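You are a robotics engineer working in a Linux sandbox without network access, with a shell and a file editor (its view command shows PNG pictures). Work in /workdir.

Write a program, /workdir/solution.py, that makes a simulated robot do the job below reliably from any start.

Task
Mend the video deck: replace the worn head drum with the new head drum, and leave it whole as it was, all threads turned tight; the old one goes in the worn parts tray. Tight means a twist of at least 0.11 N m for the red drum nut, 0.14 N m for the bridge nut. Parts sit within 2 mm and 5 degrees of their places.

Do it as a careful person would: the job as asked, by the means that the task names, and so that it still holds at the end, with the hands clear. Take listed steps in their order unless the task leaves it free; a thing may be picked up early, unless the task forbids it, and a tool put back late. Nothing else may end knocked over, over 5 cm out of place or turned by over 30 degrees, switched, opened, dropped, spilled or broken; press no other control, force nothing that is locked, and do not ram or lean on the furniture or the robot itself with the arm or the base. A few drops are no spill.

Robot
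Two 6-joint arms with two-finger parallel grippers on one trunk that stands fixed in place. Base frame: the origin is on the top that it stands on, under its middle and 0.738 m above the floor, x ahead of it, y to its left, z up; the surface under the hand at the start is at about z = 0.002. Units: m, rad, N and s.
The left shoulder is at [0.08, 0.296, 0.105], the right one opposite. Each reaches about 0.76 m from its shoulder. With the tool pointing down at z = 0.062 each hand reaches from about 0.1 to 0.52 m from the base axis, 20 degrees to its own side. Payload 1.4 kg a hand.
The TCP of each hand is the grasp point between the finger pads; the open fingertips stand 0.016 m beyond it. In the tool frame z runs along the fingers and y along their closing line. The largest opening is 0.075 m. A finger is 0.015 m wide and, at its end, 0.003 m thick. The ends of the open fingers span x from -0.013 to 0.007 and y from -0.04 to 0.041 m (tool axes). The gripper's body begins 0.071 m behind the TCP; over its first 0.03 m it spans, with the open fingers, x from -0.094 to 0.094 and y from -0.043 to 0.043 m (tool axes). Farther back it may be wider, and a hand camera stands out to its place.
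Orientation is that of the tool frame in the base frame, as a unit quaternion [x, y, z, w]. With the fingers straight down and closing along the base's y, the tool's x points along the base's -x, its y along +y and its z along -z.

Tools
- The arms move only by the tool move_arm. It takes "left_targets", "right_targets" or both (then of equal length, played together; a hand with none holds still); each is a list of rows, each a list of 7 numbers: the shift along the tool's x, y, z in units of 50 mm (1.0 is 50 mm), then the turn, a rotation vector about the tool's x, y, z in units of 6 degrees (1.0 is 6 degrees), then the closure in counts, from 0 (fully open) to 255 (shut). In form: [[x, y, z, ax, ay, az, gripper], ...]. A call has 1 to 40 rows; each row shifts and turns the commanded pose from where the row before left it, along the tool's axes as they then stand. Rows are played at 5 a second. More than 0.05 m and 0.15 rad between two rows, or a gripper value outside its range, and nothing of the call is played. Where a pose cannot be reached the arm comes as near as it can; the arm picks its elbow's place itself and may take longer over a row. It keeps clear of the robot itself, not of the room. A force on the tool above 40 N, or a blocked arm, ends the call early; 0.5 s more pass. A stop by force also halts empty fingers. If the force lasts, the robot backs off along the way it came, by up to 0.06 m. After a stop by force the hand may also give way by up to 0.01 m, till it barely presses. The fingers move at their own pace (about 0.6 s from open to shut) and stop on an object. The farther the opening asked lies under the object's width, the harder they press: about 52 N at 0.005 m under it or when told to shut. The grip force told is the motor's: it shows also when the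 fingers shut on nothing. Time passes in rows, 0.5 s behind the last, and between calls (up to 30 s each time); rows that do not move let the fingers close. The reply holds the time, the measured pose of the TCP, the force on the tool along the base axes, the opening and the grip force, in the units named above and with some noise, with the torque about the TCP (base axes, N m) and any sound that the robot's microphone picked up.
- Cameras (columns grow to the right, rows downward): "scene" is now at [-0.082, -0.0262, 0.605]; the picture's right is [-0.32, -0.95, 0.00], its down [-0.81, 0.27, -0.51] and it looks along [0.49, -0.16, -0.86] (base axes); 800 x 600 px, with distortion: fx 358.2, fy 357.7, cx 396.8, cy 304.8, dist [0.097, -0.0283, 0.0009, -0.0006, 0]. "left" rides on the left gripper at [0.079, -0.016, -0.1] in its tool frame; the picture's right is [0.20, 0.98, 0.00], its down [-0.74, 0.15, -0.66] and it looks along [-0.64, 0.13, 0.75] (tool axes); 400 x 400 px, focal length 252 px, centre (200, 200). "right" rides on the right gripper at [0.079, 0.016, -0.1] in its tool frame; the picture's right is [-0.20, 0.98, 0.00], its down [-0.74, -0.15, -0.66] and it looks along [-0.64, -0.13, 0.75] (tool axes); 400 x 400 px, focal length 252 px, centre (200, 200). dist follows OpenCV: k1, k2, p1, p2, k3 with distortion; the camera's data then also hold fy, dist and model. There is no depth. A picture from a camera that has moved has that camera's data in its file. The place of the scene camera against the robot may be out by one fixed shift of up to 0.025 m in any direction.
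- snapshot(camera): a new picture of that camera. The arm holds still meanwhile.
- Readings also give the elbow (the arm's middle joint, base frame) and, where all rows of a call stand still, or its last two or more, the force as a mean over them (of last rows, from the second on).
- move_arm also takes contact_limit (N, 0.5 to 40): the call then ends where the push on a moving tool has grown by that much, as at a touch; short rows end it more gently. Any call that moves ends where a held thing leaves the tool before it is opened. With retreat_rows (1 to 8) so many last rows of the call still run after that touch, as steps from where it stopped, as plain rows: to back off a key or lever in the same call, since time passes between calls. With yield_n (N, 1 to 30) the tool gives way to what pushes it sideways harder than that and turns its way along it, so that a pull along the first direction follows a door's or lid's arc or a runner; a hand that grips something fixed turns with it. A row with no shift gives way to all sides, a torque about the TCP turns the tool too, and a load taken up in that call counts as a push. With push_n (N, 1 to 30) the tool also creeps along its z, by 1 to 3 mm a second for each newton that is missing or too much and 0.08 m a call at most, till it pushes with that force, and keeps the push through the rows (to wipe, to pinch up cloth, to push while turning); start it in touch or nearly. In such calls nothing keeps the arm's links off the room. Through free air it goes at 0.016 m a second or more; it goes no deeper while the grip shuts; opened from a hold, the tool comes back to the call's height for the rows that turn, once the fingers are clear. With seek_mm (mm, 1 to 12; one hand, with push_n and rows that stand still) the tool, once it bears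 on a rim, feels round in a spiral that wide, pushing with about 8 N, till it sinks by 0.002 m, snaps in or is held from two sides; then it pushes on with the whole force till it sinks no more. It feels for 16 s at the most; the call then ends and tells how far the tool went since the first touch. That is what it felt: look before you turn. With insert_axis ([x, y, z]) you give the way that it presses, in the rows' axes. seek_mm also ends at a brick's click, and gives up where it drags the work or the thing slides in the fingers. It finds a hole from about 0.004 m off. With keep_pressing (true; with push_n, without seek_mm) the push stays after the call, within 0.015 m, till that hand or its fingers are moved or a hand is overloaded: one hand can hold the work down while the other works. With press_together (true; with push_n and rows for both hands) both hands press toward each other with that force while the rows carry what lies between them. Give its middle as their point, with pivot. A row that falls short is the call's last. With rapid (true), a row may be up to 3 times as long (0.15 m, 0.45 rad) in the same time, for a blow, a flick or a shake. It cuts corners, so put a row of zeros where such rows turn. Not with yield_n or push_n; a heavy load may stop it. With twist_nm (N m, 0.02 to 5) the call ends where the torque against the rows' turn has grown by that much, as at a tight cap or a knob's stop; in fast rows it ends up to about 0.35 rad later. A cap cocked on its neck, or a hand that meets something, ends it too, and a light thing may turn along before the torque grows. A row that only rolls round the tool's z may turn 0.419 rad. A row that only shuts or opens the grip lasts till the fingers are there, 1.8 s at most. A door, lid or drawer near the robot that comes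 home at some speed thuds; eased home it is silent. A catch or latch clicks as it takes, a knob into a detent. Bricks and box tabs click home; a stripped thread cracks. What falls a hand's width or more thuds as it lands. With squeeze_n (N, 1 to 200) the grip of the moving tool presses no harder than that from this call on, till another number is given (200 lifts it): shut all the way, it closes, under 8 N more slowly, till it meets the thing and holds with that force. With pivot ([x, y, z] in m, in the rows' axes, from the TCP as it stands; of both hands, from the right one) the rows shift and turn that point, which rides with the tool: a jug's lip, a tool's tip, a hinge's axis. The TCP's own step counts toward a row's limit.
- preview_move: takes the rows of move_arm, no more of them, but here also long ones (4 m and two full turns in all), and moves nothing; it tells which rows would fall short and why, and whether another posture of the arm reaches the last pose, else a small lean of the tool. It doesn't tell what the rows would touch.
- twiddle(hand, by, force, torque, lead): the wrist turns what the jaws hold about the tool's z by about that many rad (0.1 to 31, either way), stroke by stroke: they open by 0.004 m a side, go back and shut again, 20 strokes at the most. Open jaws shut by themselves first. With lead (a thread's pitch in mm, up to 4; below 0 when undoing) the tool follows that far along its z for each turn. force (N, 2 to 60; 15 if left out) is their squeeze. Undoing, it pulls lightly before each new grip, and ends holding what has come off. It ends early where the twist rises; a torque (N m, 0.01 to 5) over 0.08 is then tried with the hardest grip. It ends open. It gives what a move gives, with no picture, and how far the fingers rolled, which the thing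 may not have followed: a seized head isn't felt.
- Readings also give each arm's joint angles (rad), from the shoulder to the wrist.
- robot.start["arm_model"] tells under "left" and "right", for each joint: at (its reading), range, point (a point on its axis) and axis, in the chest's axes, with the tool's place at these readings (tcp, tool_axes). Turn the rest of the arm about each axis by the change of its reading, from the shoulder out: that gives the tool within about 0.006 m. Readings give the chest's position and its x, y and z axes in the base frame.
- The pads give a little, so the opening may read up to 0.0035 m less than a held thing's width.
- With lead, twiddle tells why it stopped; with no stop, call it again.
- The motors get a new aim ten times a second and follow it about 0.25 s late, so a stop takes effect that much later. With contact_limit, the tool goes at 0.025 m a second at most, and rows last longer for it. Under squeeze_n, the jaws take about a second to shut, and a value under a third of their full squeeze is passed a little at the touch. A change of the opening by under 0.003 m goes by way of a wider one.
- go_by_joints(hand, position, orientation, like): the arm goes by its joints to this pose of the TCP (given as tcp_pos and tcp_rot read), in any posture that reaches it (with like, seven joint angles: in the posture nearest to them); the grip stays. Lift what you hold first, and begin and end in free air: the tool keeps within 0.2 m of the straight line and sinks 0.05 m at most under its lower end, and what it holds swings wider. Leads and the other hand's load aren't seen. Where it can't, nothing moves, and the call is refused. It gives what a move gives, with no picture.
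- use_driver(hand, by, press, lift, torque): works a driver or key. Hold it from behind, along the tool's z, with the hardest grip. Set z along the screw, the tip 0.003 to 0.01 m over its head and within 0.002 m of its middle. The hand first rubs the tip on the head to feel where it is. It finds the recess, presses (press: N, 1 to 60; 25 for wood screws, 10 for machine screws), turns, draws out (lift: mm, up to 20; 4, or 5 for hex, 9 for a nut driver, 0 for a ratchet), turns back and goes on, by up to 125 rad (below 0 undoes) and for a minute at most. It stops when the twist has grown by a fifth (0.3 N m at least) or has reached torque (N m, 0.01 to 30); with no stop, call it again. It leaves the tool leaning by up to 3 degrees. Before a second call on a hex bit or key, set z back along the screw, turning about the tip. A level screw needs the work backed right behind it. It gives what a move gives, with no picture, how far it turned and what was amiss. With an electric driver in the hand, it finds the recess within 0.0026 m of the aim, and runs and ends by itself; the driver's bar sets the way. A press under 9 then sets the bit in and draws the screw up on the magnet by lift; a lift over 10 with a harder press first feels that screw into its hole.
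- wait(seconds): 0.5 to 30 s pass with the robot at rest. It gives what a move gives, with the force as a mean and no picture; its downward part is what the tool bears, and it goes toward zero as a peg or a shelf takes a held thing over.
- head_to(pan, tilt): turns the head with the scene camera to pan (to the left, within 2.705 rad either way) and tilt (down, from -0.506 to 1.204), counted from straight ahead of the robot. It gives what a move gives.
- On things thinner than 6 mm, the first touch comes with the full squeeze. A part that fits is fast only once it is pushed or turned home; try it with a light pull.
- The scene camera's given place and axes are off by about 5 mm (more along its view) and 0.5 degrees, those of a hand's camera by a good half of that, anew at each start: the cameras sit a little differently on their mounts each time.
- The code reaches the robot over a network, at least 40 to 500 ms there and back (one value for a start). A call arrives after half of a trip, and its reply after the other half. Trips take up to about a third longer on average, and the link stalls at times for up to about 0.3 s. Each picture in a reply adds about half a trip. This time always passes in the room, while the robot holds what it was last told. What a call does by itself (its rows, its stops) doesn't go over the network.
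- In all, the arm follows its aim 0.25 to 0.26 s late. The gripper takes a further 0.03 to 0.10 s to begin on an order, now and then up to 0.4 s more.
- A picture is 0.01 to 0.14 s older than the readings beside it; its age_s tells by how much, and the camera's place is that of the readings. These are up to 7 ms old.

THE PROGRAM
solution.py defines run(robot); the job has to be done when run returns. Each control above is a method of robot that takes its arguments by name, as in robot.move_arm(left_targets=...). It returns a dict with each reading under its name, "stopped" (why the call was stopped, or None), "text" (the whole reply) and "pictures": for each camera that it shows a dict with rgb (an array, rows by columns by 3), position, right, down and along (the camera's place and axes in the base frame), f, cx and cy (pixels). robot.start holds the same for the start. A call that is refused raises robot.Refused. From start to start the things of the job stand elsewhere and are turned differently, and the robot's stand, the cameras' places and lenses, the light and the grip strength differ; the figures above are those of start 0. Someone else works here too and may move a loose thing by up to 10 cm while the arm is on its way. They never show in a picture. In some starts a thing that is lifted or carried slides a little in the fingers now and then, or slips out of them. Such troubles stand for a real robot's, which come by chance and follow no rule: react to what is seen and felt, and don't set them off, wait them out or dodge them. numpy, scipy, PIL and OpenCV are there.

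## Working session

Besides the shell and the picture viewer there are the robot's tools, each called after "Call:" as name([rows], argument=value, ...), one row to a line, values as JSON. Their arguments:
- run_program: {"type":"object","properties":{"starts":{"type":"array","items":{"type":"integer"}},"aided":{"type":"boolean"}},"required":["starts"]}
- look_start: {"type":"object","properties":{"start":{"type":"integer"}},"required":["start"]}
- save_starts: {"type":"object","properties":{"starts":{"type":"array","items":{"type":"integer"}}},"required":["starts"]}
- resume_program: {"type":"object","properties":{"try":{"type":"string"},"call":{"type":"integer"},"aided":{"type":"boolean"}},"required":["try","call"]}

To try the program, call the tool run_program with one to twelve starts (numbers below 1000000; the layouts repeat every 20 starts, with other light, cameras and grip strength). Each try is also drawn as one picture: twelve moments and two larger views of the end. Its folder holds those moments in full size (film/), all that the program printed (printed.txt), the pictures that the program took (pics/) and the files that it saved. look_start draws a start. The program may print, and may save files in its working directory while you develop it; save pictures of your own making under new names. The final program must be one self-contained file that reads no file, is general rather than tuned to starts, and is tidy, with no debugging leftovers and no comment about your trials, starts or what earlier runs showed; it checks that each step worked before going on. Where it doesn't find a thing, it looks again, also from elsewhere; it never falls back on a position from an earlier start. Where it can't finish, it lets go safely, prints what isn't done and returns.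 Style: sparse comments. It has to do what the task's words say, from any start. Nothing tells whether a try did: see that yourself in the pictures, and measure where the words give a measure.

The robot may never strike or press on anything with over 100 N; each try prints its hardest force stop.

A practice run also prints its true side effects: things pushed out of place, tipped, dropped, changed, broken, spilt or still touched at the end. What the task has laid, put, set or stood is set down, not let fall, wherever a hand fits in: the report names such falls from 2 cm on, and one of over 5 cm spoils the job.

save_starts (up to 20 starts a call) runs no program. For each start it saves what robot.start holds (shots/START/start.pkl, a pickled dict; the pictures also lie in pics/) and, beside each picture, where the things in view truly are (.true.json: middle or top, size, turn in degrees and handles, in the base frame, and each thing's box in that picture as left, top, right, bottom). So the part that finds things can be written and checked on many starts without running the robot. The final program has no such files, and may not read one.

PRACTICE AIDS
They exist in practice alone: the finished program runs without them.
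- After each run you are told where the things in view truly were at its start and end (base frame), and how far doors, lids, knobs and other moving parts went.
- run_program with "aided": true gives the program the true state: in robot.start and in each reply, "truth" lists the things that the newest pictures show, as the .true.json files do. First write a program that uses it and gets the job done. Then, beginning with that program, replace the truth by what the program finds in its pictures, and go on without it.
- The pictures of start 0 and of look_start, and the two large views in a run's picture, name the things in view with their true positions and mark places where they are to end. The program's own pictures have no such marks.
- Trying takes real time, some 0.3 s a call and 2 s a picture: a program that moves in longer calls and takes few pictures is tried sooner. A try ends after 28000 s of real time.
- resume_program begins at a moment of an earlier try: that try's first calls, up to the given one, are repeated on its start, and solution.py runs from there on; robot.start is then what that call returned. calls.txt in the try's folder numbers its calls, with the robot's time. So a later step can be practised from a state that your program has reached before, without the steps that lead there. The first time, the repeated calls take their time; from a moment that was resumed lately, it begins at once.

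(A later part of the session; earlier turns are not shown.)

```bash
cd /workdir && sed -n 1,420p src/c_job.py
```

```text
# ---------------------------------------------------------------- the job

LOOSE = [20, 20, 20, 0.1, 0.1, 0.1]
STANDBY = hand(polar(-92, 215, 165), -92, 10)
TABLE = [place for place in lattice(500, 100) + [400, -250, 0] if 130 < radius(place) < 730 and place[0] > 50]
HEAD_AIMS = (-0.55, 0.9), (-0.15, 0.9), (-0.95, 0.8)
LOOKOUTS = [hand(polar(bearing, distance, 210), bearing) for bearing, distance in
            ((-8, 420), (-30, 420), (-28, 225), (-55, 225), (0, 255), (28, 255), (55, 255))]
HUNTING_GROUNDS = (10, 380), (-30, 400), (-10, 540), (45, 280), (-40, 240), (0, 200), (80, 260)
MAP_CORNER, MAP_STEP = np.array([60.0, -780.0, 0.0]), 3
MAP = MAP_CORNER + MAP_STEP * np.dstack([*np.indices((160, 200)), np.zeros((160, 200))])


class Thing:
    """Something that lies loose. It looks the same when turned by period degrees (0: by any)."""
    threaded = seated = fallen = False

    def __init__(self, name, model, period, bulk=None):
        self.name, self.model, self.period, self.bulk = name, model, period, bulk or model[:2]
        self.turns = np.arange(0, period, 200 / model[0].size.max()) if period else [0]
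        self.stances = [frame(place=UP * height) for height in (0, 10)]
        self.pose = self.anchor = None

    def spread(self, side, height):
        """Prior for a fit. A nut is too small to show its tilt or its distance well."""
        if self.fallen:
            return [2, 2, 2, 0.02, 0.02, 0.02]
        if self.threaded:
            return [side, side, height, 0.005, 0.005, 1e-4]
        return [4, 4, 4, 0.06, 0.06, 0.1 if self.period else 1e-4]


class Part(Thing):
    """A part of the deck, which goes over a stud or spindle that ends at height tip."""

    def __init__(self, name, model, period, seat, tip, hold, opening, torque=None, tint=None):
        super().__init__(name, model, period)
        self.seat, self.entry, self.hold = frame(place=seat), tip - seat[2], np.array(hold, float)
        self.width, self.opening = 2 * model[0].size.min(), opening
        self.torque, self.threaded, self.seated = torque, torque is not None, True
        self.bearing = self.swing = self.lean = self.grasp = None
        body = model[0]
        half = (body.high - body.low) / 2
        self.middle = UP * (body.low + half)
        self.body = [Solid(0, 0, -half, half, body.size, tint or body.tint, (12, 4) if body.size.ndim else 24)]

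    def tumbles(self):
        """The ways in which the body may lie, but for turning it over."""
        if self.body[0].size.ndim:
            ways = [(way, slope) for way in range(0, 180, 5) for slope in range(-30, 31, 15)]
        else:
            rings = (0, 1), (18, 6), (36, 12), (54, 16), (72, 18), (90, 20)
            ways = [(360 * k / count, slope) for slope, count in rings for k in range(count)][:-10]
        return [rz(way) @ rot([0, np.radians(slope), 0]) for way, slope in ways]

    def heights(self, pose):
        return apply(pose, np.vstack([0 * UP, *(solid.hull() for solid in self.bulk)]))[:, 2]


def hand_points(opening):
    corners = np.array(finger_corners(opening))
    corners = np.concatenate([corners, (corners[:, 1:] + corners[:, :-1]) / 2], 1)
    fingers = (corners[:, :, None] + corners[:, None]).reshape(-1, 3) / 2
    return np.vstack([fingers, [(x, y, -71) for x in (-60, -20, 20, 60, 94) for y in (-43, 0, 43)]])


class Job:
    def __init__(self, robot):
        self.arm = Arm(robot)
        self.nuts = [Part(f'{end} bridge nut', bridge_nut_model(), 0, (x, 25, 103), 111, (0, 0, 11), 37, 0.14)
                     for end, x in (('first', -64), ('second', 64))]
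        self.bridge = Part('bridge', bridge_model(), 180, (0, 25, 91), 111, (-8, 0, 8), 48)
        self.drum_nut = Part('drum nut', drum_nut_model(), 0, (0, 25, 76), 84, (0, 0, 11), 39, 0.11)
        self.rotor = Part('rotor', rotor_model(), 40, (0, 25, 66), 84, (0, 0, 8.5), 58, tint=DARK)
        self.worn = Part('worn head drum', drum_model(), 0, (0, 25, 44), 84, (0, 0, 11.5), 75, tint=RUST)
        self.new = Part('new head drum', drum_model(), 0, (0, 25, 44), 84, (0, 0, 10), 75)
        self.new.seated = False
        for part in self.rotor, self.worn, self.new:
            part.stances += [frame(rot(rz(way) @ [0.25, 0, 0]), 8 * UP) for way in range(0, 360, 60)]
        self.tray = Thing('tray', tray_model(), 90, tray_walls())
        self.leaflet = Thing('leaflet', leaflet_model(), 360)
        self.covers = [*self.nuts, self.bridge, self.drum_nut, self.rotor]
        self.parts = [*self.covers, self.worn, self.new]
        self.carried = self.held = self.gripped = None
        self.scene_shift, self.room, self.deck_known = np.zeros(3), None, False

    def steps(self):
        yield 'find the deck, the tray and the new head drum', self.prepare
        for part in self.covers:
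            yield f'take off the {part.name}', partial(self.set_aside, part)
        yield 'put the worn head drum in the tray', self.discard
        for part in [self.new, *self.covers[::-1]]:
            yield f'fit the {part.name}', partial(self.refit, part)
        yield 'check the work', self.review

    @property
    def deck(self):
        return self.arm.gauge.deck()

    # ------------------------------------------------------------ the deck

    def stack(self, tinted=(), skip=None):
        """The deck's model with the parts that are on it."""
        return deck_model() + [solid.placed(part.seat, part in tinted) for part in self.parts
                               if part.seated and part is not skip for solid in part.model]

    def overview(self, aim):
        self.arm.travel(STANDBY)
        self.arm.call('head_to', pan=aim[0], tilt=aim[1])
        view = View(self.arm.call('snapshot', camera='scene')['pictures']['scene'])
        view.pose = shift(view.pose, self.scene_shift)
        return view

    def find_leaflet(self):
        """The leaflet must not be knocked, nor its drawings taken for real parts."""
        model = self.leaflet.model
        for aim in HEAD_AIMS:
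            view = self.overview(aim)
            tiles = [view.match(model, frame(rz(azimuth(place) - 90), place), 52, range(-60, 61, 4))
                     for place in lattice(400, 100) + [400, 0, 0] if radius(place) > 250 and view.shows(place)]
            starts = [pose for _, pose in sorted(tiles, key=lambda tile: -tile[0])[:3]]
            fit = view.best_fit(model, starts, [10, 10, 10, 0.02, 0.01, 0.05], (10, 6, 3, 2))
            if fit.share > 0.5:
                self.leaflet.pose = fit.pose
                return

    def find_deck(self):
        """Find the deck from above, then gauge the arm against it from several sides."""
        model = self.stack(tinted=[self.bridge, *self.nuts])
        places = [place for place in TABLE if radius(place) < 520 and abs(azimuth(place)) < 65]
        for aim in HEAD_AIMS:
            view = self.overview(aim)
            tiles = view.search(model, 0, range(0, 360, 10), places)[:4]
            starts = [view.match(model, pose, 12, range(-6, 7, 2))[1] for _, pose in tiles]
            fit = view.best_fit(model, starts, [5, 5, 15, 0.005, 0.005, 0.05], (4, 3, 2))
            if fit.share > 0.45:
                break
        else:
            raise Mishap('the deck is not in sight')
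        self.arm.gauge.place_deck(fit.pose)
        self.deck_known = False
        centre = fit.pose[:3, 3] * [1, 1, 0]
        bearing = azimuth(centre)
        for out, aside, height, yaw, lean in [(-50, 0, 175, 0, 5), (-10, 30, 150, -70, 10), (40, 10, 152, 0, 22),
                                              (0, -40, 145, 70, 10), (-60, 0, 200, 0, 20), (-100, 0, 145, 0, 0)]:
            point = centre + rz(bearing) @ [max(out, 215 - radius(centre)), aside, height]
            approach = self.arm.go if self.deck_known else self.arm.travel
            approach(hand(point, bearing + yaw, lean))
            self.watch_deck(self.look(), model=model)
        self.scene_shift = self.scene_shift + self.deck[:3, 3] - fit.pose[:3, 3]
        for part in self.parts:
            self.plan(part)

    def watch_deck(self, view, part=None, model=None):
        """Correct the gauge by this picture; return the deck's pose as it shows at the part's seat."""
        gauge, model = self.arm.gauge, model or self.stack(tinted=[self.bridge] if part in self.nuts else [])
        fit = view.track(model, self.deck, LOOSE, (5, 3, 2, 2), gauge.CENTRE)
        if fit.share < 0.65:
            start = view.match(model, self.deck, 60, range(-12, 13, 3))[1]
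            fit = view.track(model, start, LOOSE, (10, 6, 4, 3, 2, 2), gauge.CENTRE)
        self.deck_known = fit.share > 0.5
        if not self.deck_known:
            raise Mishap('the deck is not where it was')
        seen = inv(view.tool) @ fit.pose
        if not gauge.update(view.read, seen, fit.cov):
            gauge.place_deck(fit.pose)
            gauge.update(view.read, seen, fit.cov)
        view.tool = gauge.true(view.read)
        view.pose = view.tool @ self.arm.camera
        if part is None:
            return self.deck
        seat = part.seat[:3, 3]
        local = view.track(self.stack(), self.deck, [2, 2, 1, 0.003, 0.003, 0.005], (4, 2, 2), seat).pose
        return level(local @ frame(place=seat), apply(local, seat)[2]) @ frame(place=-seat)

    def plan(self, part):
        """Choose the widest swing and the least lean with which the arm can work at the part's seat."""
        seat = self.deck @ part.seat
        bearing = azimuth(seat[:3, 3])
        if not part.threaded:
            bearing += (heading(self.deck) - bearing + 90) % 180 - 90
        point = seat[:3, 3] + rz(bearing) @ part.hold
        for swing in (60, 45, 35) if part.threaded else (0,):
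            for lean in range(0, 21, 3):
                if all(self.arm.gauge.reaches(hand(point + UP * lift, bearing + k * swing, lean))
                       for lift in (part.entry + 4, 0) for k in (0, -1, 1)):
                    part.bearing, part.swing, part.lean = bearing, swing, lean
                    part.grasp = inv(seat) @ hand(point, bearing, lean)
                    return
        raise Mishap(f'the seat of the {part.name} is out of reach')

    def sight_seated(self, part, lift=0):
        """The part's pose on its stud or spindle, and its height over its seat."""
        view = self.look()
        seat = self.watch_deck(view, part) @ part.seat
        turns = range(-16, 17, 8) if part is self.rotor else [0]
        starts = [shift(seat, UP * lift) @ frame(rz(turn)) for turn in turns]
        fit = view.best_fit(part.model, starts, part.spread(0.3, 4), (8, 5, 3, 2))
        if fit.share < 0.5 or apart(fit.pose, seat) > 4:
            part.seated, part.fallen, part.pose = False, True, seat
            raise Mishap(f'the {part.name} is not on its seat')
        return fit.pose, fit.pose[2, 3] - seat[2, 3]

    # ------------------------------------------------------------ loose things

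    def look(self):
        view = self.arm.look()
        if self.carried:
            self.check_grip(view)
            view.cover_thing(self.carried.model, view.tool @ self.held)
        return view

    def hide_drawings(self, view):
        if self.leaflet.pose is not None:
            view.cover_thing(self.leaflet.model[1:], self.leaflet.pose)
        return view

    def sight(self, view, thing, guess):
        """Fit a loose thing round a guess, flat or else propped up on something."""
        fit = view.track(thing.model, guess, thing.spread(5, 0.3), (9, 5, 3, 2))
        if fit.share < 0.8 and not thing.fallen:
            starts = [view.match(thing.model, guess, 20)[1]]
            for stance in thing.stances:
                starts.append(view.match(thing.model, level(guess, 0) @ stance, 60, thing.turns)[1])
            other = view.best_fit(thing.model, starts, thing.spread(5, 6), (8, 5, 3, 2))
            fit = other if other.share > fit.share else fit
        if fit.share < 0.6 or not thing.fallen and self.is_other(thing, fit.pose):
            return False
        thing.pose, thing.anchor = fit.pose, (view.read, inv(view.tool) @ fit.pose)
        return True

    def is_other(self, thing, pose):
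        """Whether something of the same look is known to be there."""
        for twins in self.nuts, (self.worn, self.new):
            for twin in twins:
                if thing in twins and twin is not thing and twin is not self.carried:
                    there = self.deck @ twin.seat if twin.seated else twin.pose
                    if there is not None and apart(there, pose) < 0.7 * twin.width:
                        return True
        return False

    def candidates(self, view, thing, places):
        """Likely places in a wide picture."""
        found = []
        for _, start in self.hide_drawings(view).search(thing.model, 4, thing.turns, places)[:8]:
            fit = view.track(thing.model, start, thing.spread(5, 6), (4, 3, 2))
            if (fit.share > 0.58 and radius(fit.pose[:3, 3]) < 720 and not self.is_other(thing, fit.pose)
                    and all(apart(start, other.pose) > 40 for other in found)):
                found.append(Fit(start, fit.share))
        return [fit.pose for fit in sorted(found, key=lambda fit: -fit.share)[:2]]

    def guesses(self, thing):
        if thing.anchor:
            pose = self.arm.gauge.true(thing.anchor[0]) @ thing.anchor[1]
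            thing.pose = level(pose, pose[2, 3]) if thing.threaded else pose
        if thing.pose is not None:
            last = thing.pose
            yield last
            self.hover(last, 170)
            yield from self.candidates(self.look(), thing, last[:3, 3] + lattice(100, 100))
        yield from self.candidates(self.overview(HEAD_AIMS[0]), thing, TABLE)
        for lookout in LOOKOUTS:
            self.arm.travel(lookout)
            yield from self.candidates(self.look(), thing, TABLE)
        for aim in HEAD_AIMS[1:]:
            yield from self.candidates(self.overview(aim), thing, TABLE)

    def hover(self, pose, height):
        """Go where the hand's camera sees a place from steeply above."""
        bearing, distance = azimuth(pose[:3, 3]), radius(pose[:3, 3])
        if distance > 480:
            tool = hand(polar(bearing, min(distance - 30, 490), max(height, 110)), bearing + 90)
        else:
            tool = hand(polar(bearing, max(distance, 215), height), bearing)
        self.stay_above(tool)

    def stay_above(self, tool):
        while self.gap(apply(tool, hand_points(75))).min() < 25:
            tool = shift(tool, 10 * UP)
        self.arm.travel(tool)

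    def locate(self, thing):
        for guess in () if thing.fallen else self.guesses(thing):
            self.hover(guess, 110 if thing is self.tray else 75)
            if self.sight(self.look(), thing, guess):
                return
        if thing is self.tray or not self.hunt(thing):
            raise Mishap(f'the {thing.name} is not in sight')

    def gap(self, points, skip=None, least=0):
        """Distance of points from the deck and from the loose things, leaving out what is thinner than least."""
        solids = [(solid, self.deck) for solid in self.stack() if solid.size.max() > least]
        solids += [(solid, thing.pose) for thing in [self.tray, self.leaflet, *self.parts] for solid in thing.bulk
                   if not (thing.pose is None or thing.seated or thing.fallen or thing in (skip, self.carried))]
        return np.min([solid.gap(apply(inv(pose), points)) for solid, pose in solids], 0)

    def survey(self, centre, height, back):
        """Pictures of a place from four sides."""
        views = []
        for yaw, offset in (-80, back), (0, back + 20), (0, -15), (80, back):
            yaw += azimuth(centre)
            point = centre - rz(yaw) @ [offset, 0, 0]
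            self.stay_above(hand(polar(azimuth(point), np.clip(radius(point), 200, 470), height), yaw))
            views.append(self.hide_drawings(self.arm.look()))
        return views

    def tumbled(self, part, views, places, span):
        """Fits of a part that may lie any way up near the places, the best first."""
        found, starts = [], []
        for view in views:
            for place in places:
                if view.shows(place + lattice(30, 30)).any():
                    matches = [view.match(part.body, frame(turn, place), span) for turn in part.tumbles()]
                    matches.sort(key=lambda match: -match[0])
                    found += [triangulate(views, view, part.body, pose) for _, pose in matches[:6 if span > 30 else 15]]
        for _, pose in sorted(found, key=lambda match: -match[0]):
            same = [start for start in starts if apart(start, pose) < 12]
            if (len(starts) < 14 and len(same) < (2 if span > 30 else 8) and self.gap(pose[:3, 3], part, 3.5) > 1
                    and all(abs(start[:3, 2] @ pose[:3, 2]) < 0.97 for start in same)):
                starts.append(pose)
        spins = (0, 13, 27) if part is self.rotor else (0,)
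        starts = [start @ frame(rot([flip, 0, 0]) @ rz(spin)) @ frame(place=-part.middle)
                  for start in starts for flip in (0, np.pi) for spin in spins]
        if apart(self.deck @ part.seat, frame(place=np.mean(places, 0))) < 3 * span:
            starts.append(self.deck @ part.seat)
        fits = [fuse(views, part.model, start, part.middle, 0.1 if part.period else 1e-4) for start in starts]
        fits = [fit for fit in fits if fit.share > 0.35 and self.gap(apply(fit.pose, part.middle), part, 3.5) > 0]
        return sorted(fits, key=lambda fit: -fit.merit)

    def hunt(self, part):
        """Search for a part that has fallen: round where it was lost, then all over the table."""
        self.arm.jaws(75)
        grounds = [polar(bearing, distance, 0) for bearing, distance in HUNTING_GROUNDS]
        if part.pose is not None:
            lost = part.pose[:3, 3] * [1, 1, 0]
            grounds = [lost, *sorted(grounds, key=lambda ground: np.linalg.norm(ground - lost))]
        for ground in grounds:
            places = list(ground + lattice(100, 100) + 22 * UP)
            places += [place + 65 * UP for place in places if apart(frame(place=place), self.deck) < 170]
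            tried = []
            for guess in self.tumbled(part, self.survey(ground, 165, 70), places, 52):
                middle = apply(guess.pose, part.middle)
                if len(tried) == 2 or any(np.linalg.norm(middle - other) < 20 for other in tried):
                    continue
                tried.append(middle)
                views = self.survey(middle, part.heights(guess.pose).max() + 45, 25)
                fits = self.tumbled(part, views, [middle], 16)
                if fits and fits[0].share > 0.55:
                    part.pose, part.anchor = fits[0].pose, None
                    astray = inv(self.deck @ part.seat) @ part.pose
                    part.seated = np.hypot(*astray[:2, 3]) < 4 and abs(astray[2, 3]) < 9 and tilt(astray) < 20
                    part.fallen = not part.seated
                    return True
        return False

    def map_table(self):
        """Note how far each point beside the deck is from anything but bare table."""
        seen, rough = np.zeros((2, *MAP.shape[:2]), bool)
        for lookout in LOOKOUTS[2:4]:
            self.arm.travel(lookout)
            view = self.arm.look()
            pixels = view.pixels(MAP)
            seen |= view.shows(MAP)
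            rough |= view.sample(np.linalg.norm(view.contrast(), axis=2), pixels) > 0.33
        patches = cv2.connectedComponents((seen & ~rough).astype(np.uint8), connectivity=4)[1]
        at_the_arm = patches[(radius(MAP) < 260) & (np.abs(azimuth(MAP) + 30) < 25) & (patches > 0)]
        self.room = MAP_STEP * cv2.distanceTransform(np.isin(patches, at_the_arm).astype(np.uint8), cv2.DIST_L2, 5)

    def room_at(self, points):
        cells = np.rint((points - MAP_CORNER) / MAP_STEP).astype(int)[..., :2].clip(0, np.subtract(self.room.shape, 1))
        return np.minimum(self.room[cells[..., 0], cells[..., 1]], self.gap(points * [1, 1, 0]) - 16)

    def resting(self, part):
        """How to lay the carried part at the origin: flat, or to topple flat, or else on the way there."""
        slant = np.degrees(np.arctan2(-self.held[0, 2], -self.held[2, 2]))
        stance = 0 if abs(slant) < 102 else 90 if abs(slant) < 143 else 180
        most = 38 + part.width / 5 if stance == 90 else 42
        pose = hand(0 * UP, 0, np.clip(slant - np.sign(slant) * stance, -most, most)) @ self.held
        if tilt(pose) < 6:
            pose = frame(rz(heading(pose)))
        return shift(pose, -apply(pose, part.middle) * [1, 1, 0] - UP * part.heights(pose).min())

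    def choose_spot(self, part):
        """A bare place near the deck where the carried part can be laid and taken up again."""
        rest = self.resting(part)
        spots = MAP[::3, ::3].reshape(-1, 3)
        spots = spots[(np.abs(radius(spots) - 330) < 110) & (self.room_at(spots) > part.width / 2 + 10)]
        distances = np.linalg.norm(spots - self.deck[:3, 3], axis=1) + 0.5 * radius(spots)
        if tilt(rest) > 20:
            distances = -self.room_at(spots)
        for spot in spots[np.argsort(distances)]:
            for turn in 0, 30, -30, 60, -60, 85, -85:
                pose = frame(rz(azimuth(spot) + turn), spot + UP) @ rest
                tool = pose @ inv(self.held)
                points = apply(tool, hand_points(part.opening))
                low = np.vstack([apply(pose, part.model[0].hull()), points[points[:, 2] < 22]])
                if (self.room_at(low).min() > 9 and self.gap(points).min() > 15 and self.arm.gauge.reaches(tool)
                        and self.arm.gauge.reaches(hand(spot + 30 * UP, azimuth(spot) + turn, part.lean))
                        and radius(points).min() > 115):
                    return pose
        raise Mishap(f'there is no room for the {part.name}')

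    def grasps(self, part):
        """Ways to take a loose part across its width: extra lean, its pose and the tool's on it."""
        middle = apply(part.pose, part.middle)
        pinch = middle + UP * max(0, part.heights(part.pose).min() + 9.5 - middle[2])
        for turn in range(0, 360, part.period or 15):
            pose = part.pose @ frame(rz(turn))
            for lean in range(-180, 180, 4) if part.fallen else range(0, 61, 3):
                tool = pose @ part.grasp @ about(PINCH, [0, -np.radians(lean), 0])
                if part.fallen:
                    tool = shift(tool, pinch - apply(tool, PINCH))
                yield abs(lean), pose, tool

    def choose_grasp(self, part):
        """The grasp that is reachable, clear of other things and as square to the part as can be."""
        options, points = [], hand_points(part.opening)
        for lean, pose, tool in self.grasps(part):
            askew = abs(wrap(heading(tool) - azimuth(pose[:3, 3])))
            if askew < 105 and tilt(tool) > 115:
```

```bash
cd /workdir && sed -n 420,800p src/c_job.py
```

```text
            if askew < 105 and tilt(tool) > 115:
                at = apply(tool, points)
                floor = (at[:, 2] + np.where(points[:, 2] > -70, 8, 2)).min()
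                gap = min(self.gap(at + 6 * UP, part).min(), radius(at).min() - 100)
                if gap > -3:
                    cost = lean + askew / 20 + 40 * abs(tool[2, 1]) + 5 * max(0, 8 - gap) + 5 * max(0, 8 - floor)
                    options.append((cost, lean, pose, tool))
        for _, lean, pose, tool in sorted(options, key=lambda option: option[0]):
            if self.arm.gauge.reaches(tool, 0.08):
                return lean, pose, inv(pose) @ tool
        raise Mishap(f'the fingers cannot get at the {part.name}')

    # ------------------------------------------------------------ taking and laying down

    def close_on(self, part, pose):
        self.arm.jaws(0)
        if abs(self.arm.width + 0.7 - part.width) > 2.5:
            raise Mishap(f'the fingers missed the {part.name}')
        self.carry(part, pose)

    def carry(self, part, pose):
        self.gripped = inv(self.arm.at) @ pose
        self.gripped[1, 3] = 0
        self.carried, self.held, part.seated, part.anchor = part, self.gripped, False, None
        view = self.arm.look()
        fit = view.track(part.model, view.tool @ self.gripped, part.spread(2, 0.35))
        if fit.share > 0.6:
            self.held = self.gripped = inv(view.tool) @ fit.pose

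    def check_grip(self, view):
        """See how the carried part lies in the fingers now: as taken, slid down, or else askew."""
        part, pose = self.carried, view.tool @ self.gripped
        if self.arm.width < part.width - 5:
            raise Mishap(f'the {part.name} slipped out')
        fit = view.best_fit(part.model, [shift(pose, -UP * slide) for slide in (0, 3, 6, 9)], part.spread(0.4, 2))
        if fit.share < 0.55:
            starts = [view.match(part.model, view.tool @ about(PINCH, [0, angle, 0]) @ self.gripped, 10)[1]
                      for angle in ([0] if part.threaded else np.radians(range(-20, 21, 10)))]
            fit = view.best_fit(part.model, starts, part.spread(3, 4))
        if fit.share >= 0.55:
            self.held = inv(view.tool) @ fit.pose

    def release(self):
        part, self.carried = self.carried, None
        self.arm.jaws(part.opening)

    def strays(self, part):
        """Look at a loose part again; return how far it is from where it was thought to be."""
        before = part.pose
        if not self.sight(self.look(), part, before) and not part.fallen:
            raise Mishap(f'the {part.name} has been moved')
        return np.abs(untwist(inv(before) @ part.pose) * [1, 1, 1, 40, 40, 40]).max()

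    def pick(self, part):
        """Take a loose part; return the extra lean that this needed."""
        arm = self.arm
        for _ in range(4):
            lean, part.pose, grasp = self.choose_grasp(part)
            blind = lean > 20 and not part.fallen
            arm.jaws(part.opening)
            arm.travel(shift(part.pose @ grasp, 32 * UP))
            if blind or self.strays(part) < 6:
                break
        else:
            raise Mishap(f'the {part.name} does not lie still')
        for _ in range(3):
            arm.go(part.pose @ grasp, step=6)
            arm.settle()
            if blind:
                break
            if self.strays(part) > 9:
                raise Mishap(f'the {part.name} has been moved')
            if np.linalg.norm(apply(arm.at, PINCH) - apply(part.pose @ grasp, PINCH)) < 1.8:
                break
        self.close_on(part, part.pose)
        arm.lift(30)
        self.look()
        return lean

    def set_down(self, part, pose):
        arm = self.arm
        landed = arm.sink(arm.at[2, 3] - (pose @ inv(self.held))[2, 3] + 12)
        arm.ease()
        rests = arm.at @ self.held
        if not landed or abs(rests[2, 3] - pose[2, 3]) > 8:
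            self.room[np.linalg.norm(MAP - pose[:3, 3], axis=2) < 60] = 0
            raise Mishap(f'the {part.name} found no footing')
        part.pose = level(rests, rests[2, 3] - np.sin(np.radians(tilt(pose))) * part.width / 2)
        part.fallen = tilt(pose) > 20
        self.release()
        arm.lift(30)
        if tilt(pose) < 1 and not self.sight(self.look(), part, part.pose):
            raise Mishap(f'the {part.name} is not where it was laid')

    def park(self, part):
        pose = self.choose_spot(part)
        self.arm.travel(shift(pose @ inv(self.held), 16 * UP))
        self.look()
        self.set_down(part, pose)

    # ------------------------------------------------------------ work at the deck

    def close_in(self, part, turn=0, lift=0):
        """Bring the open fingers round a part on the deck; return its pose and height over its seat."""
        arm, grasp = self.arm, frame(rz(turn)) @ part.grasp
        arm.jaws(part.opening)
        tool = shift(self.deck @ part.seat @ grasp, UP * (lift + 20))
        if apart(arm.goal, tool) > 10:
            arm.travel(shift(tool, UP * (SAFE_HEIGHT - tool[2, 3])))
            tool = shift(self.watch_deck(self.look(), part) @ part.seat @ grasp, UP * (lift + 20))
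        arm.go(tool, step=15)
        pose, height = self.sight_seated(part, lift)
        arm.go(level(pose, pose[2, 3]) @ frame(rz(heading(self.deck @ part.seat) - heading(pose))) @ grasp, step=6)
        arm.settle()
        return pose, height

    def strokes(self, nut, sense, count, short=0):
        """Take a new grip and turn the nut, count times; sense 1 undoes it, -1 does it up."""
        arm, poses, closures = self.arm, [self.arm.goal], []
        arm.trim[[0, 1, 3]] = 0
        for _ in range(count):
            centre = apply(poses[-1], PINCH)
            back = swivel(poses[-1], centre, wrap(nut.bearing - heading(poses[-1])) - sense * nut.swing)
            degrees = sense * (2 * nut.swing - short)
            forth = swivel(back[-1], centre, degrees, PITCH * degrees / 360)
            poses += [poses[-1], *back, back[-1], back[-1], *forth, forth[-1]]
            closures += [closure_for(nut.opening)] * (len(back) + 2) + [255] * (len(forth) + 2)
        arm.goal = poses[-1]
        arm.play([arm.aim(pose) for pose in poses[1:]], closures, rapid=True)
        if count and abs(arm.width + 0.7 - nut.width) > 2.5:
            raise Mishap(f'the fingers missed the {nut.name}')

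    def comes_away(self):
        """Pull lightly and say whether the hand rises."""
        arm = self.arm
        goal, height = arm.goal, arm.at[2, 3]
        arm.go(shift(goal, UP * (height - goal[2, 3] + 10)), step=5)
        if arm.at[2, 3] - height > 3:
            return True
        arm.go(goal, step=5)
        return False

    def unscrew(self, nut):
        pose, height = self.close_in(nut, -nut.swing)
        stroke = PITCH * nut.swing / 180
        self.strokes(nut, 1, max(0, int((THREAD_LENGTH - 1 - max(height, 0)) / stroke)))
        for _ in range(int(3 / stroke)):
            self.strokes(nut, 1, 1)
            on_tip = inv(self.arm.at) @ level(pose, pose[2, 3] - height + THREAD_LENGTH)
            if self.comes_away():
                return self.carry(nut, self.arm.at @ on_tip @ frame(rz(nut.swing)))
        raise Mishap(f'the {nut.name} does not come off')

    def draw_off(self, part):
        """Lift the carried part clear of its stud or spindle, unless it is stuck there."""
        arm = self.arm
        arm.trim[2] = 0
        while (arm.at @ self.held)[2, 3] < part.seat[2, 3] + part.entry + 4:
            arm.move(7 * UP)
            if arm.goal[2, 3] - arm.at[2, 3] > 16:
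                arm.ease()
                part.seated = True
                self.release()
                raise Mishap(f'the {part.name} is stuck')

    def take(self, part):
        """Get a part into the fingers; say whether it lies square in them."""
        if self.carried is part:
            return abs(180 - tilt(self.held) - part.lean) < 10
        if not part.seated:
            self.arm.jaws(75)
            self.locate(part)
        if not part.seated:
            return self.pick(part) <= 6
        if part.threaded:
            self.unscrew(part)
        else:
            pose, _ = self.close_in(part)
            if part is self.rotor:
                turn = frame(rz(heading(pose) - heading(self.deck @ part.seat)))
                part.seat, part.grasp = part.seat @ turn, inv(turn) @ part.grasp
            self.close_on(part, pose)
        self.draw_off(part)
        return True

    def steer_down(self, part, aside):
        """Bring the carried part down on its stud or spindle; return the seat's pose.

        Going down all the while keeps the joints' friction one way, so corrections take effect.
        """
        arm = self.arm
        for lift in 13, 10, 7, 4, 1:
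            seat = self.watch_deck(self.look(), part) @ part.seat @ frame(rz(part.swing))
            target, now = shift(seat, aside + UP * (part.entry + lift)), arm.goal @ self.held
            if lift < 13:
                target[:3, :3] = rz(heading(target) - heading(now)) @ now[:3, :3]
            arm.go(target @ inv(self.held), step=8)
            arm.correct(0.9 if lift > 7 else 0.6)
        return seat

    def goes_on(self, part, aside):
        """Try once to get the carried part down on its seat, or a nut's thread to take."""
        arm = self.arm
        tool = self.deck @ part.seat @ frame(rz(part.swing)) @ inv(self.held)
        tool = shift(tool, UP * max(SAFE_HEIGHT - 10 - tool[2, 3], part.entry + 24))
        (arm.travel if apart(arm.goal, tool) > 20 else arm.go)(tool)
        seat = self.steer_down(part, aside)
        arm.sink((arm.at @ self.held)[2, 3] - seat[2, 3] + 4)
        if part.threaded:
            arm.go(*swivel(arm.goal, (arm.at @ self.held)[:3, 3], -2 * part.swing, step=6.5))
            return not self.comes_away()
        if (arm.at @ self.held)[2, 3] - seat[2, 3] > 2:
            return False
        arm.move(-4 * UP)
        return True

    def insert(self, part):
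        for aside in [0 * UP] * 2 + [rz(part.bearing + part.swing + way) @ [1.4, 0, 0] for way in (0, 180, 90, 270)]:
            if self.goes_on(part, aside):
                self.arm.ease()
                part.seated = True
                return self.release()
            self.draw_off(part)
        self.park(part)
        raise Mishap(f'the {part.name} does not go on')

    def turn_in(self, degrees):
        """Turn the hand the way that a nut is done up; return the twist against it."""
        arm = self.arm
        arm.go(*swivel(arm.goal, apply(arm.goal, PINCH), -degrees, step=6.5))
        return arm.torque

    def tighten(self, nut):
        """Run the nut down, then feel for its seat in short turns, as slipping fingers soon roll off it."""
        _, height = self.close_in(nut, nut.swing, THREAD_LENGTH / 2)
        idle = np.mean([self.turn_in(4) for _ in range(3)])
        stroke = PITCH * nut.swing / 180
        self.strokes(nut, -1, max(0, int((min(height, THREAD_LENGTH) - 0.7) / stroke)))
        for _ in range(int(3.5 / stroke)):
            left, twists = 2 * nut.swing - 20, []
            self.strokes(nut, -1, 1, short=left)
            twist = self.arm.torque - idle
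            while left > 0 and len(twists) < 6:
                degrees = min(left, 4 if twist > 0.08 else 25)
                left, twist = left - degrees, self.turn_in(degrees) - idle
                twists = twists + [twist] if twist > 0.08 else []
                if len(twists) > 2 and np.median(twists) > nut.torque + 0.03:
                    return True
        return False

    def check_seated(self, part):
        self.arm.jaws(part.opening)
        self.arm.lift(22)
        pose, height = self.sight_seated(part)
        if abs(height) > 2 or tilt(pose) > 4:
            self.take(part)
            raise Mishap(f'the {part.name} was not down on its seat')

    # ------------------------------------------------------------ the steps

    def prepare(self):
        arm = self.arm
        for bearing in -42, -32, -52:
            arm.travel(hand(polar(bearing, 225, 75), bearing, -10))
            if arm.place_camera():
                break
        else:
            raise Mishap("the hand's camera does not show the fingers")
        self.find_deck()
        self.find_leaflet()
        self.map_table()
        self.locate(self.new)
        self.locate(self.tray)

    def set_aside(self, part):
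        """Lay a part flat beside the deck. One that lies the wrong way up takes several goes."""
        for _ in range(5):
            self.take(part)
            self.park(part)
            if not part.fallen:
                return
        raise Mishap(f'the {part.name} does not lie flat')

    def fetch(self, part):
        if not self.take(part) or part.fallen:
            self.set_aside(part)
            self.take(part)

    def discard(self):
        arm, drum, tray = self.arm, self.worn, self.tray
        self.fetch(drum)
        self.locate(tray)
        for _ in range(3):
            centre = tray.pose[:3, 3]
            bearing = azimuth(centre)
            yaw = bearing + (heading(tray.pose) - bearing + 45) % 90 - 45
            point = centre + rz(yaw) @ [np.clip(215 - radius(centre), 0, 18), 0, 4]
            pose = frame(rz(yaw - heading(inv(self.held))), point)
            arm.go(shift(pose @ inv(self.held), 50 * UP))
            if not self.sight(self.look(), tray, tray.pose):
                break
            if np.linalg.norm(tray.pose[:3, 3] - centre) < 4:
                arm.move(-34 * UP, step=12)
                return self.set_down(drum, pose)
        raise Mishap('the tray has been moved')

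    def refit(self, part):
        if not part.seated:
            self.fetch(part)
            self.insert(part)
        tight = not part.threaded or self.tighten(part)
        self.check_seated(part)
        if not tight:
            raise Mishap(f'the {part.name} does not get tight')

    def review(self):
        if self.carried is self.worn:
            self.discard()
        self.arm.jaws(75)
        self.locate(self.tray)
        self.locate(self.worn)
        if np.abs((inv(self.tray.pose) @ self.worn.pose)[:2, 3]).max() > 33:
            self.discard()
        self.arm.travel(STANDBY)

    # ------------------------------------------------------------ when things go wrong

    def recover(self):
        """Get the hand up into free air and take stock of what it still holds."""
        arm, part = self.arm, self.carried
        arm.call('wait', seconds=1)
        if part and arm.width < part.width - 5:
            part.pose, part.fallen, self.carried = arm.at @ self.held, True, None
        if not self.carried:
            arm.jaws(min(75, arm.width + 14))
        elif apart(arm.at @ self.held, self.deck @ part.seat) < 15:
            self.draw_off(part)
        arm.lift(25)
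        arm.travel(shift(arm.goal, UP * max(0, SAFE_HEIGHT - arm.goal[2, 3])))
        if arm.adrift:
            arm.regain()
        if self.room is not None and not self.deck_known:
            self.find_deck()

    def attempt(self, step, tries=6):
        """Do a step, with fresh goes after mishaps; return the last mishap if it will not work."""
        mishap = None
        for _ in range(tries):
            try:
                if mishap:
                    self.recover()
                return step()
            except Mishap as error:
                mishap = error
        return mishap

    def withdraw(self):
        self.recover()
        if self.carried:
            self.park(self.carried)
        self.arm.travel(STANDBY)


def run(robot):
    job = Job(robot)
    steps = list(job.steps())
    for done, (_, step) in enumerate(steps):
        mishap = job.attempt(step)
        if mishap:
            job.attempt(job.withdraw, tries=3)
            print(f'Stopped because {mishap}. Not done:', '; '.join(name for name, _ in steps[done:]))
            return
    print('The new head drum is in, the deck is whole and the worn drum is in the tray.')
```

```bash
cd /workdir && cat sm.py tl.py pv.py ed.py; for d in runs/023_*; do echo $d; grep "=== RESULT" $d/out.txt; done
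```

```text
import sys,re
run=sys.argv[1];a,b=int(sys.argv[2]),int(sys.argv[3]);mode=sys.argv[4] if len(sys.argv)>4 else ''
step=-1;lines=[]
for l in open(f'runs/{run}/out.txt'):
    l=l.rstrip()
    m=re.match(r'=== STEP (\d+)',l)
    if m: step=int(m[1])
    if not a<=step<=b or re.match(r'\s*\[pic',l) and 'p' not in mode: continue
    l=re.sub(r'\]\[[^\]]*\] F',r'] F',l);l=re.sub(r'(?<=\S) +',' ',l);l=re.sub(r' t[\d.]+ n',' n',l);l=l.replace('[ ','[').replace(' ]',']')
    if 'f' not in mode: l=re.sub(r' F\[[^\]]*\]','',l)
    lines.append(l[:170])
ind=lambda l:len(l)-len(l.lstrip())
isc=lambda l:re.match(r'\s*c\d+ ',l)
for i,l in enumerate(lines):
    nx=lines[i+1] if i+1<len(lines) else ''
    if isc(l) and 'a' not in mode and isc(nx) and ind(nx)==ind(l) and (ind(l)>1 or 'c' in mode): continue
    if 'k' in mode and (isc(l) or 'watch_deck' in l): continue
    print(l)
from main import *
import pickle,json,glob,time
np.set_printoptions(precision=2,suppress=True,linewidth=200)
class R: pass
def job(start=0):
    r=R();r.start=pickle.load(open(f'shots/{start%20}/start.pkl','rb'));return Job(r)
def load(run): return pickle.load(open(f'/workdir/runs/{run}/log.pkl','rb'))
def truth(s):
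    t=json.load(open(f'shots/{s%20}/pics/000_scene.true.json'));t=t if isinstance(t,list) else t['things']
    return {x['name']:(np.array(x['centre'])*1000,x) for x in t if 'centre' in x}
def lv(j,e):
    if e['cam']=='scene': return View(e['pic'])
    a=j.arm;a.gauge.state=e['state'].copy();a.mount=e['mount'];a.camera=e['camera'];a.reading=dict(a.reading,right_opening=e['width']/1000)
    a.call=lambda *x,**k:{'pictures':{'right':e['pic']}}
    return a.look()
def grid(ims,n):
    ims=list(ims)+[0*ims[0]]*(-len(ims)%n);return np.vstack([np.hstack(ims[i:i+n]) for i in range(0,len(ims),n)])
def draw(view,items,k=2):
    im=cv2.resize(np.ascontiguousarray(view.image[...,::-1]).astype(np.uint8),None,fx=k,fy=k,interpolation=cv2.INTER_CUBIC)
    for model,pose in items:
        e,px,n=view.project(model,pose)
        for p,f in zip(px,view.sample(view.free,px)):
            if np.abs(p).max()<5000: cv2.circle(im,tuple(np.rint((p+.5)*k-.5).astype(int).tolist()),1,(255,0,255) if f else (255,255,0),-1)
    return im
from tl import *
import sys
run=sys.argv[1];s=int(run.split('start')[1]);j=job(s);L=load(run);ims=[]
for k in map(int,sys.argv[2:]):
    im=np.ascontiguousarray(L[k]['pic']['rgb'][...,::-1]).copy()
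    if im.shape[0]!=400: im=cv2.resize(im[:,100:700],(400,400))
    cv2.putText(im,str(k),(5,390),0,.7,(0,255,255),2);ims.append(im)
cv2.imwrite('v/a.png',grid(ims,min(4,len(ims))))
def sub(p,*pairs):
    p='/workdir/src/'+p;s=open(p).read()
    for a,b in pairs:
        assert s.count(a)==1,(a,s.count(a))
        s=s.replace(a,b)
    open(p,'w').write(s)
def span(p,a,b,new):
    p='/workdir/src/'+p;s=open(p).read();assert s.count(a)==1,a
    i=s.index(a);k=s.index(b,i+1);open(p,'w').write(s[:i]+new+s[k:])
runs/023_start41
=== RESULT ['first :a place is out of reach', 'second:the fingers cannot get at the second bridge nut', 'bridge:a place is out of reach', 'drum n:a place is out of reach', 'rotor:ok', 'worn h:a place is out of reach', 'new he:ok']
runs/023_start42
=== RESULT ['first :a place is out of reach', 'second:the second bridge nut has been moved', 'bridge:ok', 'drum n:a place is out of reach', 'rotor:the arm stopped: stopped in row 1 (right hand): the force on the tool passed its limit at 40 N (the readings are from after the stop); the commanded pose is now the measured one', 'worn h:ok', 'new he:ok']
runs/023_start43
=== RESULT ['first :a place is out of reach', 'second:a place is out of reach', 'bridge:the fingers cannot get at the bridge', 'drum n:ok', 'rotor:a place is out of reach', 'worn h:a place is out of reach', 'new he:ok']
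runs/023_start44
=== RESULT ['first :ok', 'second:ok', 'bridge:ok', 'drum n:the fingers missed the drum nut', 'rotor:a place is out of reach', 'worn h:ok', 'new he:ok']
runs/023_start45
=== RESULT ['first :ok', 'second:the fingers missed the second bridge nut', 'bridge:ok', 'drum n:the fingers cannot get at the drum nut', 'rotor:a place is out of reach', 'worn h:there is no room for the worn head drum', 'new he:ok']
runs/023_start47
=== RESULT ['first :a place is out of reach', 'second:the arm stopped: stopped in row 1 (right hand): the held thing left the tool; the commanded pose is now the measured one', 'bridge:the fingers missed the bridge', 'drum n:a place is out of reach', 'rotor:the rotor found no footing', 'worn h:a place is out of reach', 'new he:a place is out of reach']
runs/023_start48
=== RESULT ['first :the fingers missed the first bridge nut', 'second:the fingers missed the second bridge nut', 'bridge:a place is out of reach', 'drum n:the arm stopped: out of reach', 'rotor:ok', 'worn h:a place is out of reach', 'new he:a place is out of reach']
runs/023_start50
=== RESULT ['first :a place is out of reach', 'second:a place is out of reach', 'bridge:a place is out of reach', 'drum n:a place is out of reach', 'rotor:a place is out of reach', 'worn h:a place is out of reach', 'new he:ok']
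runs/023_start51
=== RESULT ['first :a place is out of reach', 'second:a place is out of reach', 'bridge:a place is out of reach', 'drum n:ok', 'rotor:the fingers missed the rotor', 'worn h:ok', 'new he:a place is out of reach']
runs/023_start53
=== RESULT ['first :a place is out of reach', 'second:a place is out of reach', 'bridge:a place is out of reach', 'drum n:a place is out of reach', 'rotor:a place is out of reach', 'worn h:a place is out of reach', 'new he:ok']
runs/023_start55
=== RESULT ['first :ok', 'second:the fingers missed the second bridge nut', 'bridge:ok', 'drum n:the fingers missed the drum nut', 'rotor:a place is out of reach', 'worn h:ok', 'new he:ok']
runs/023_start56
=== RESULT ['first :a place is out of reach', 'second:a place is out of reach', 'bridge:a place is out of reach', 'drum n:a place is out of reach', 'rotor:a place is out of reach', 'worn h:a place is out of reach', 'new he:ok']
```

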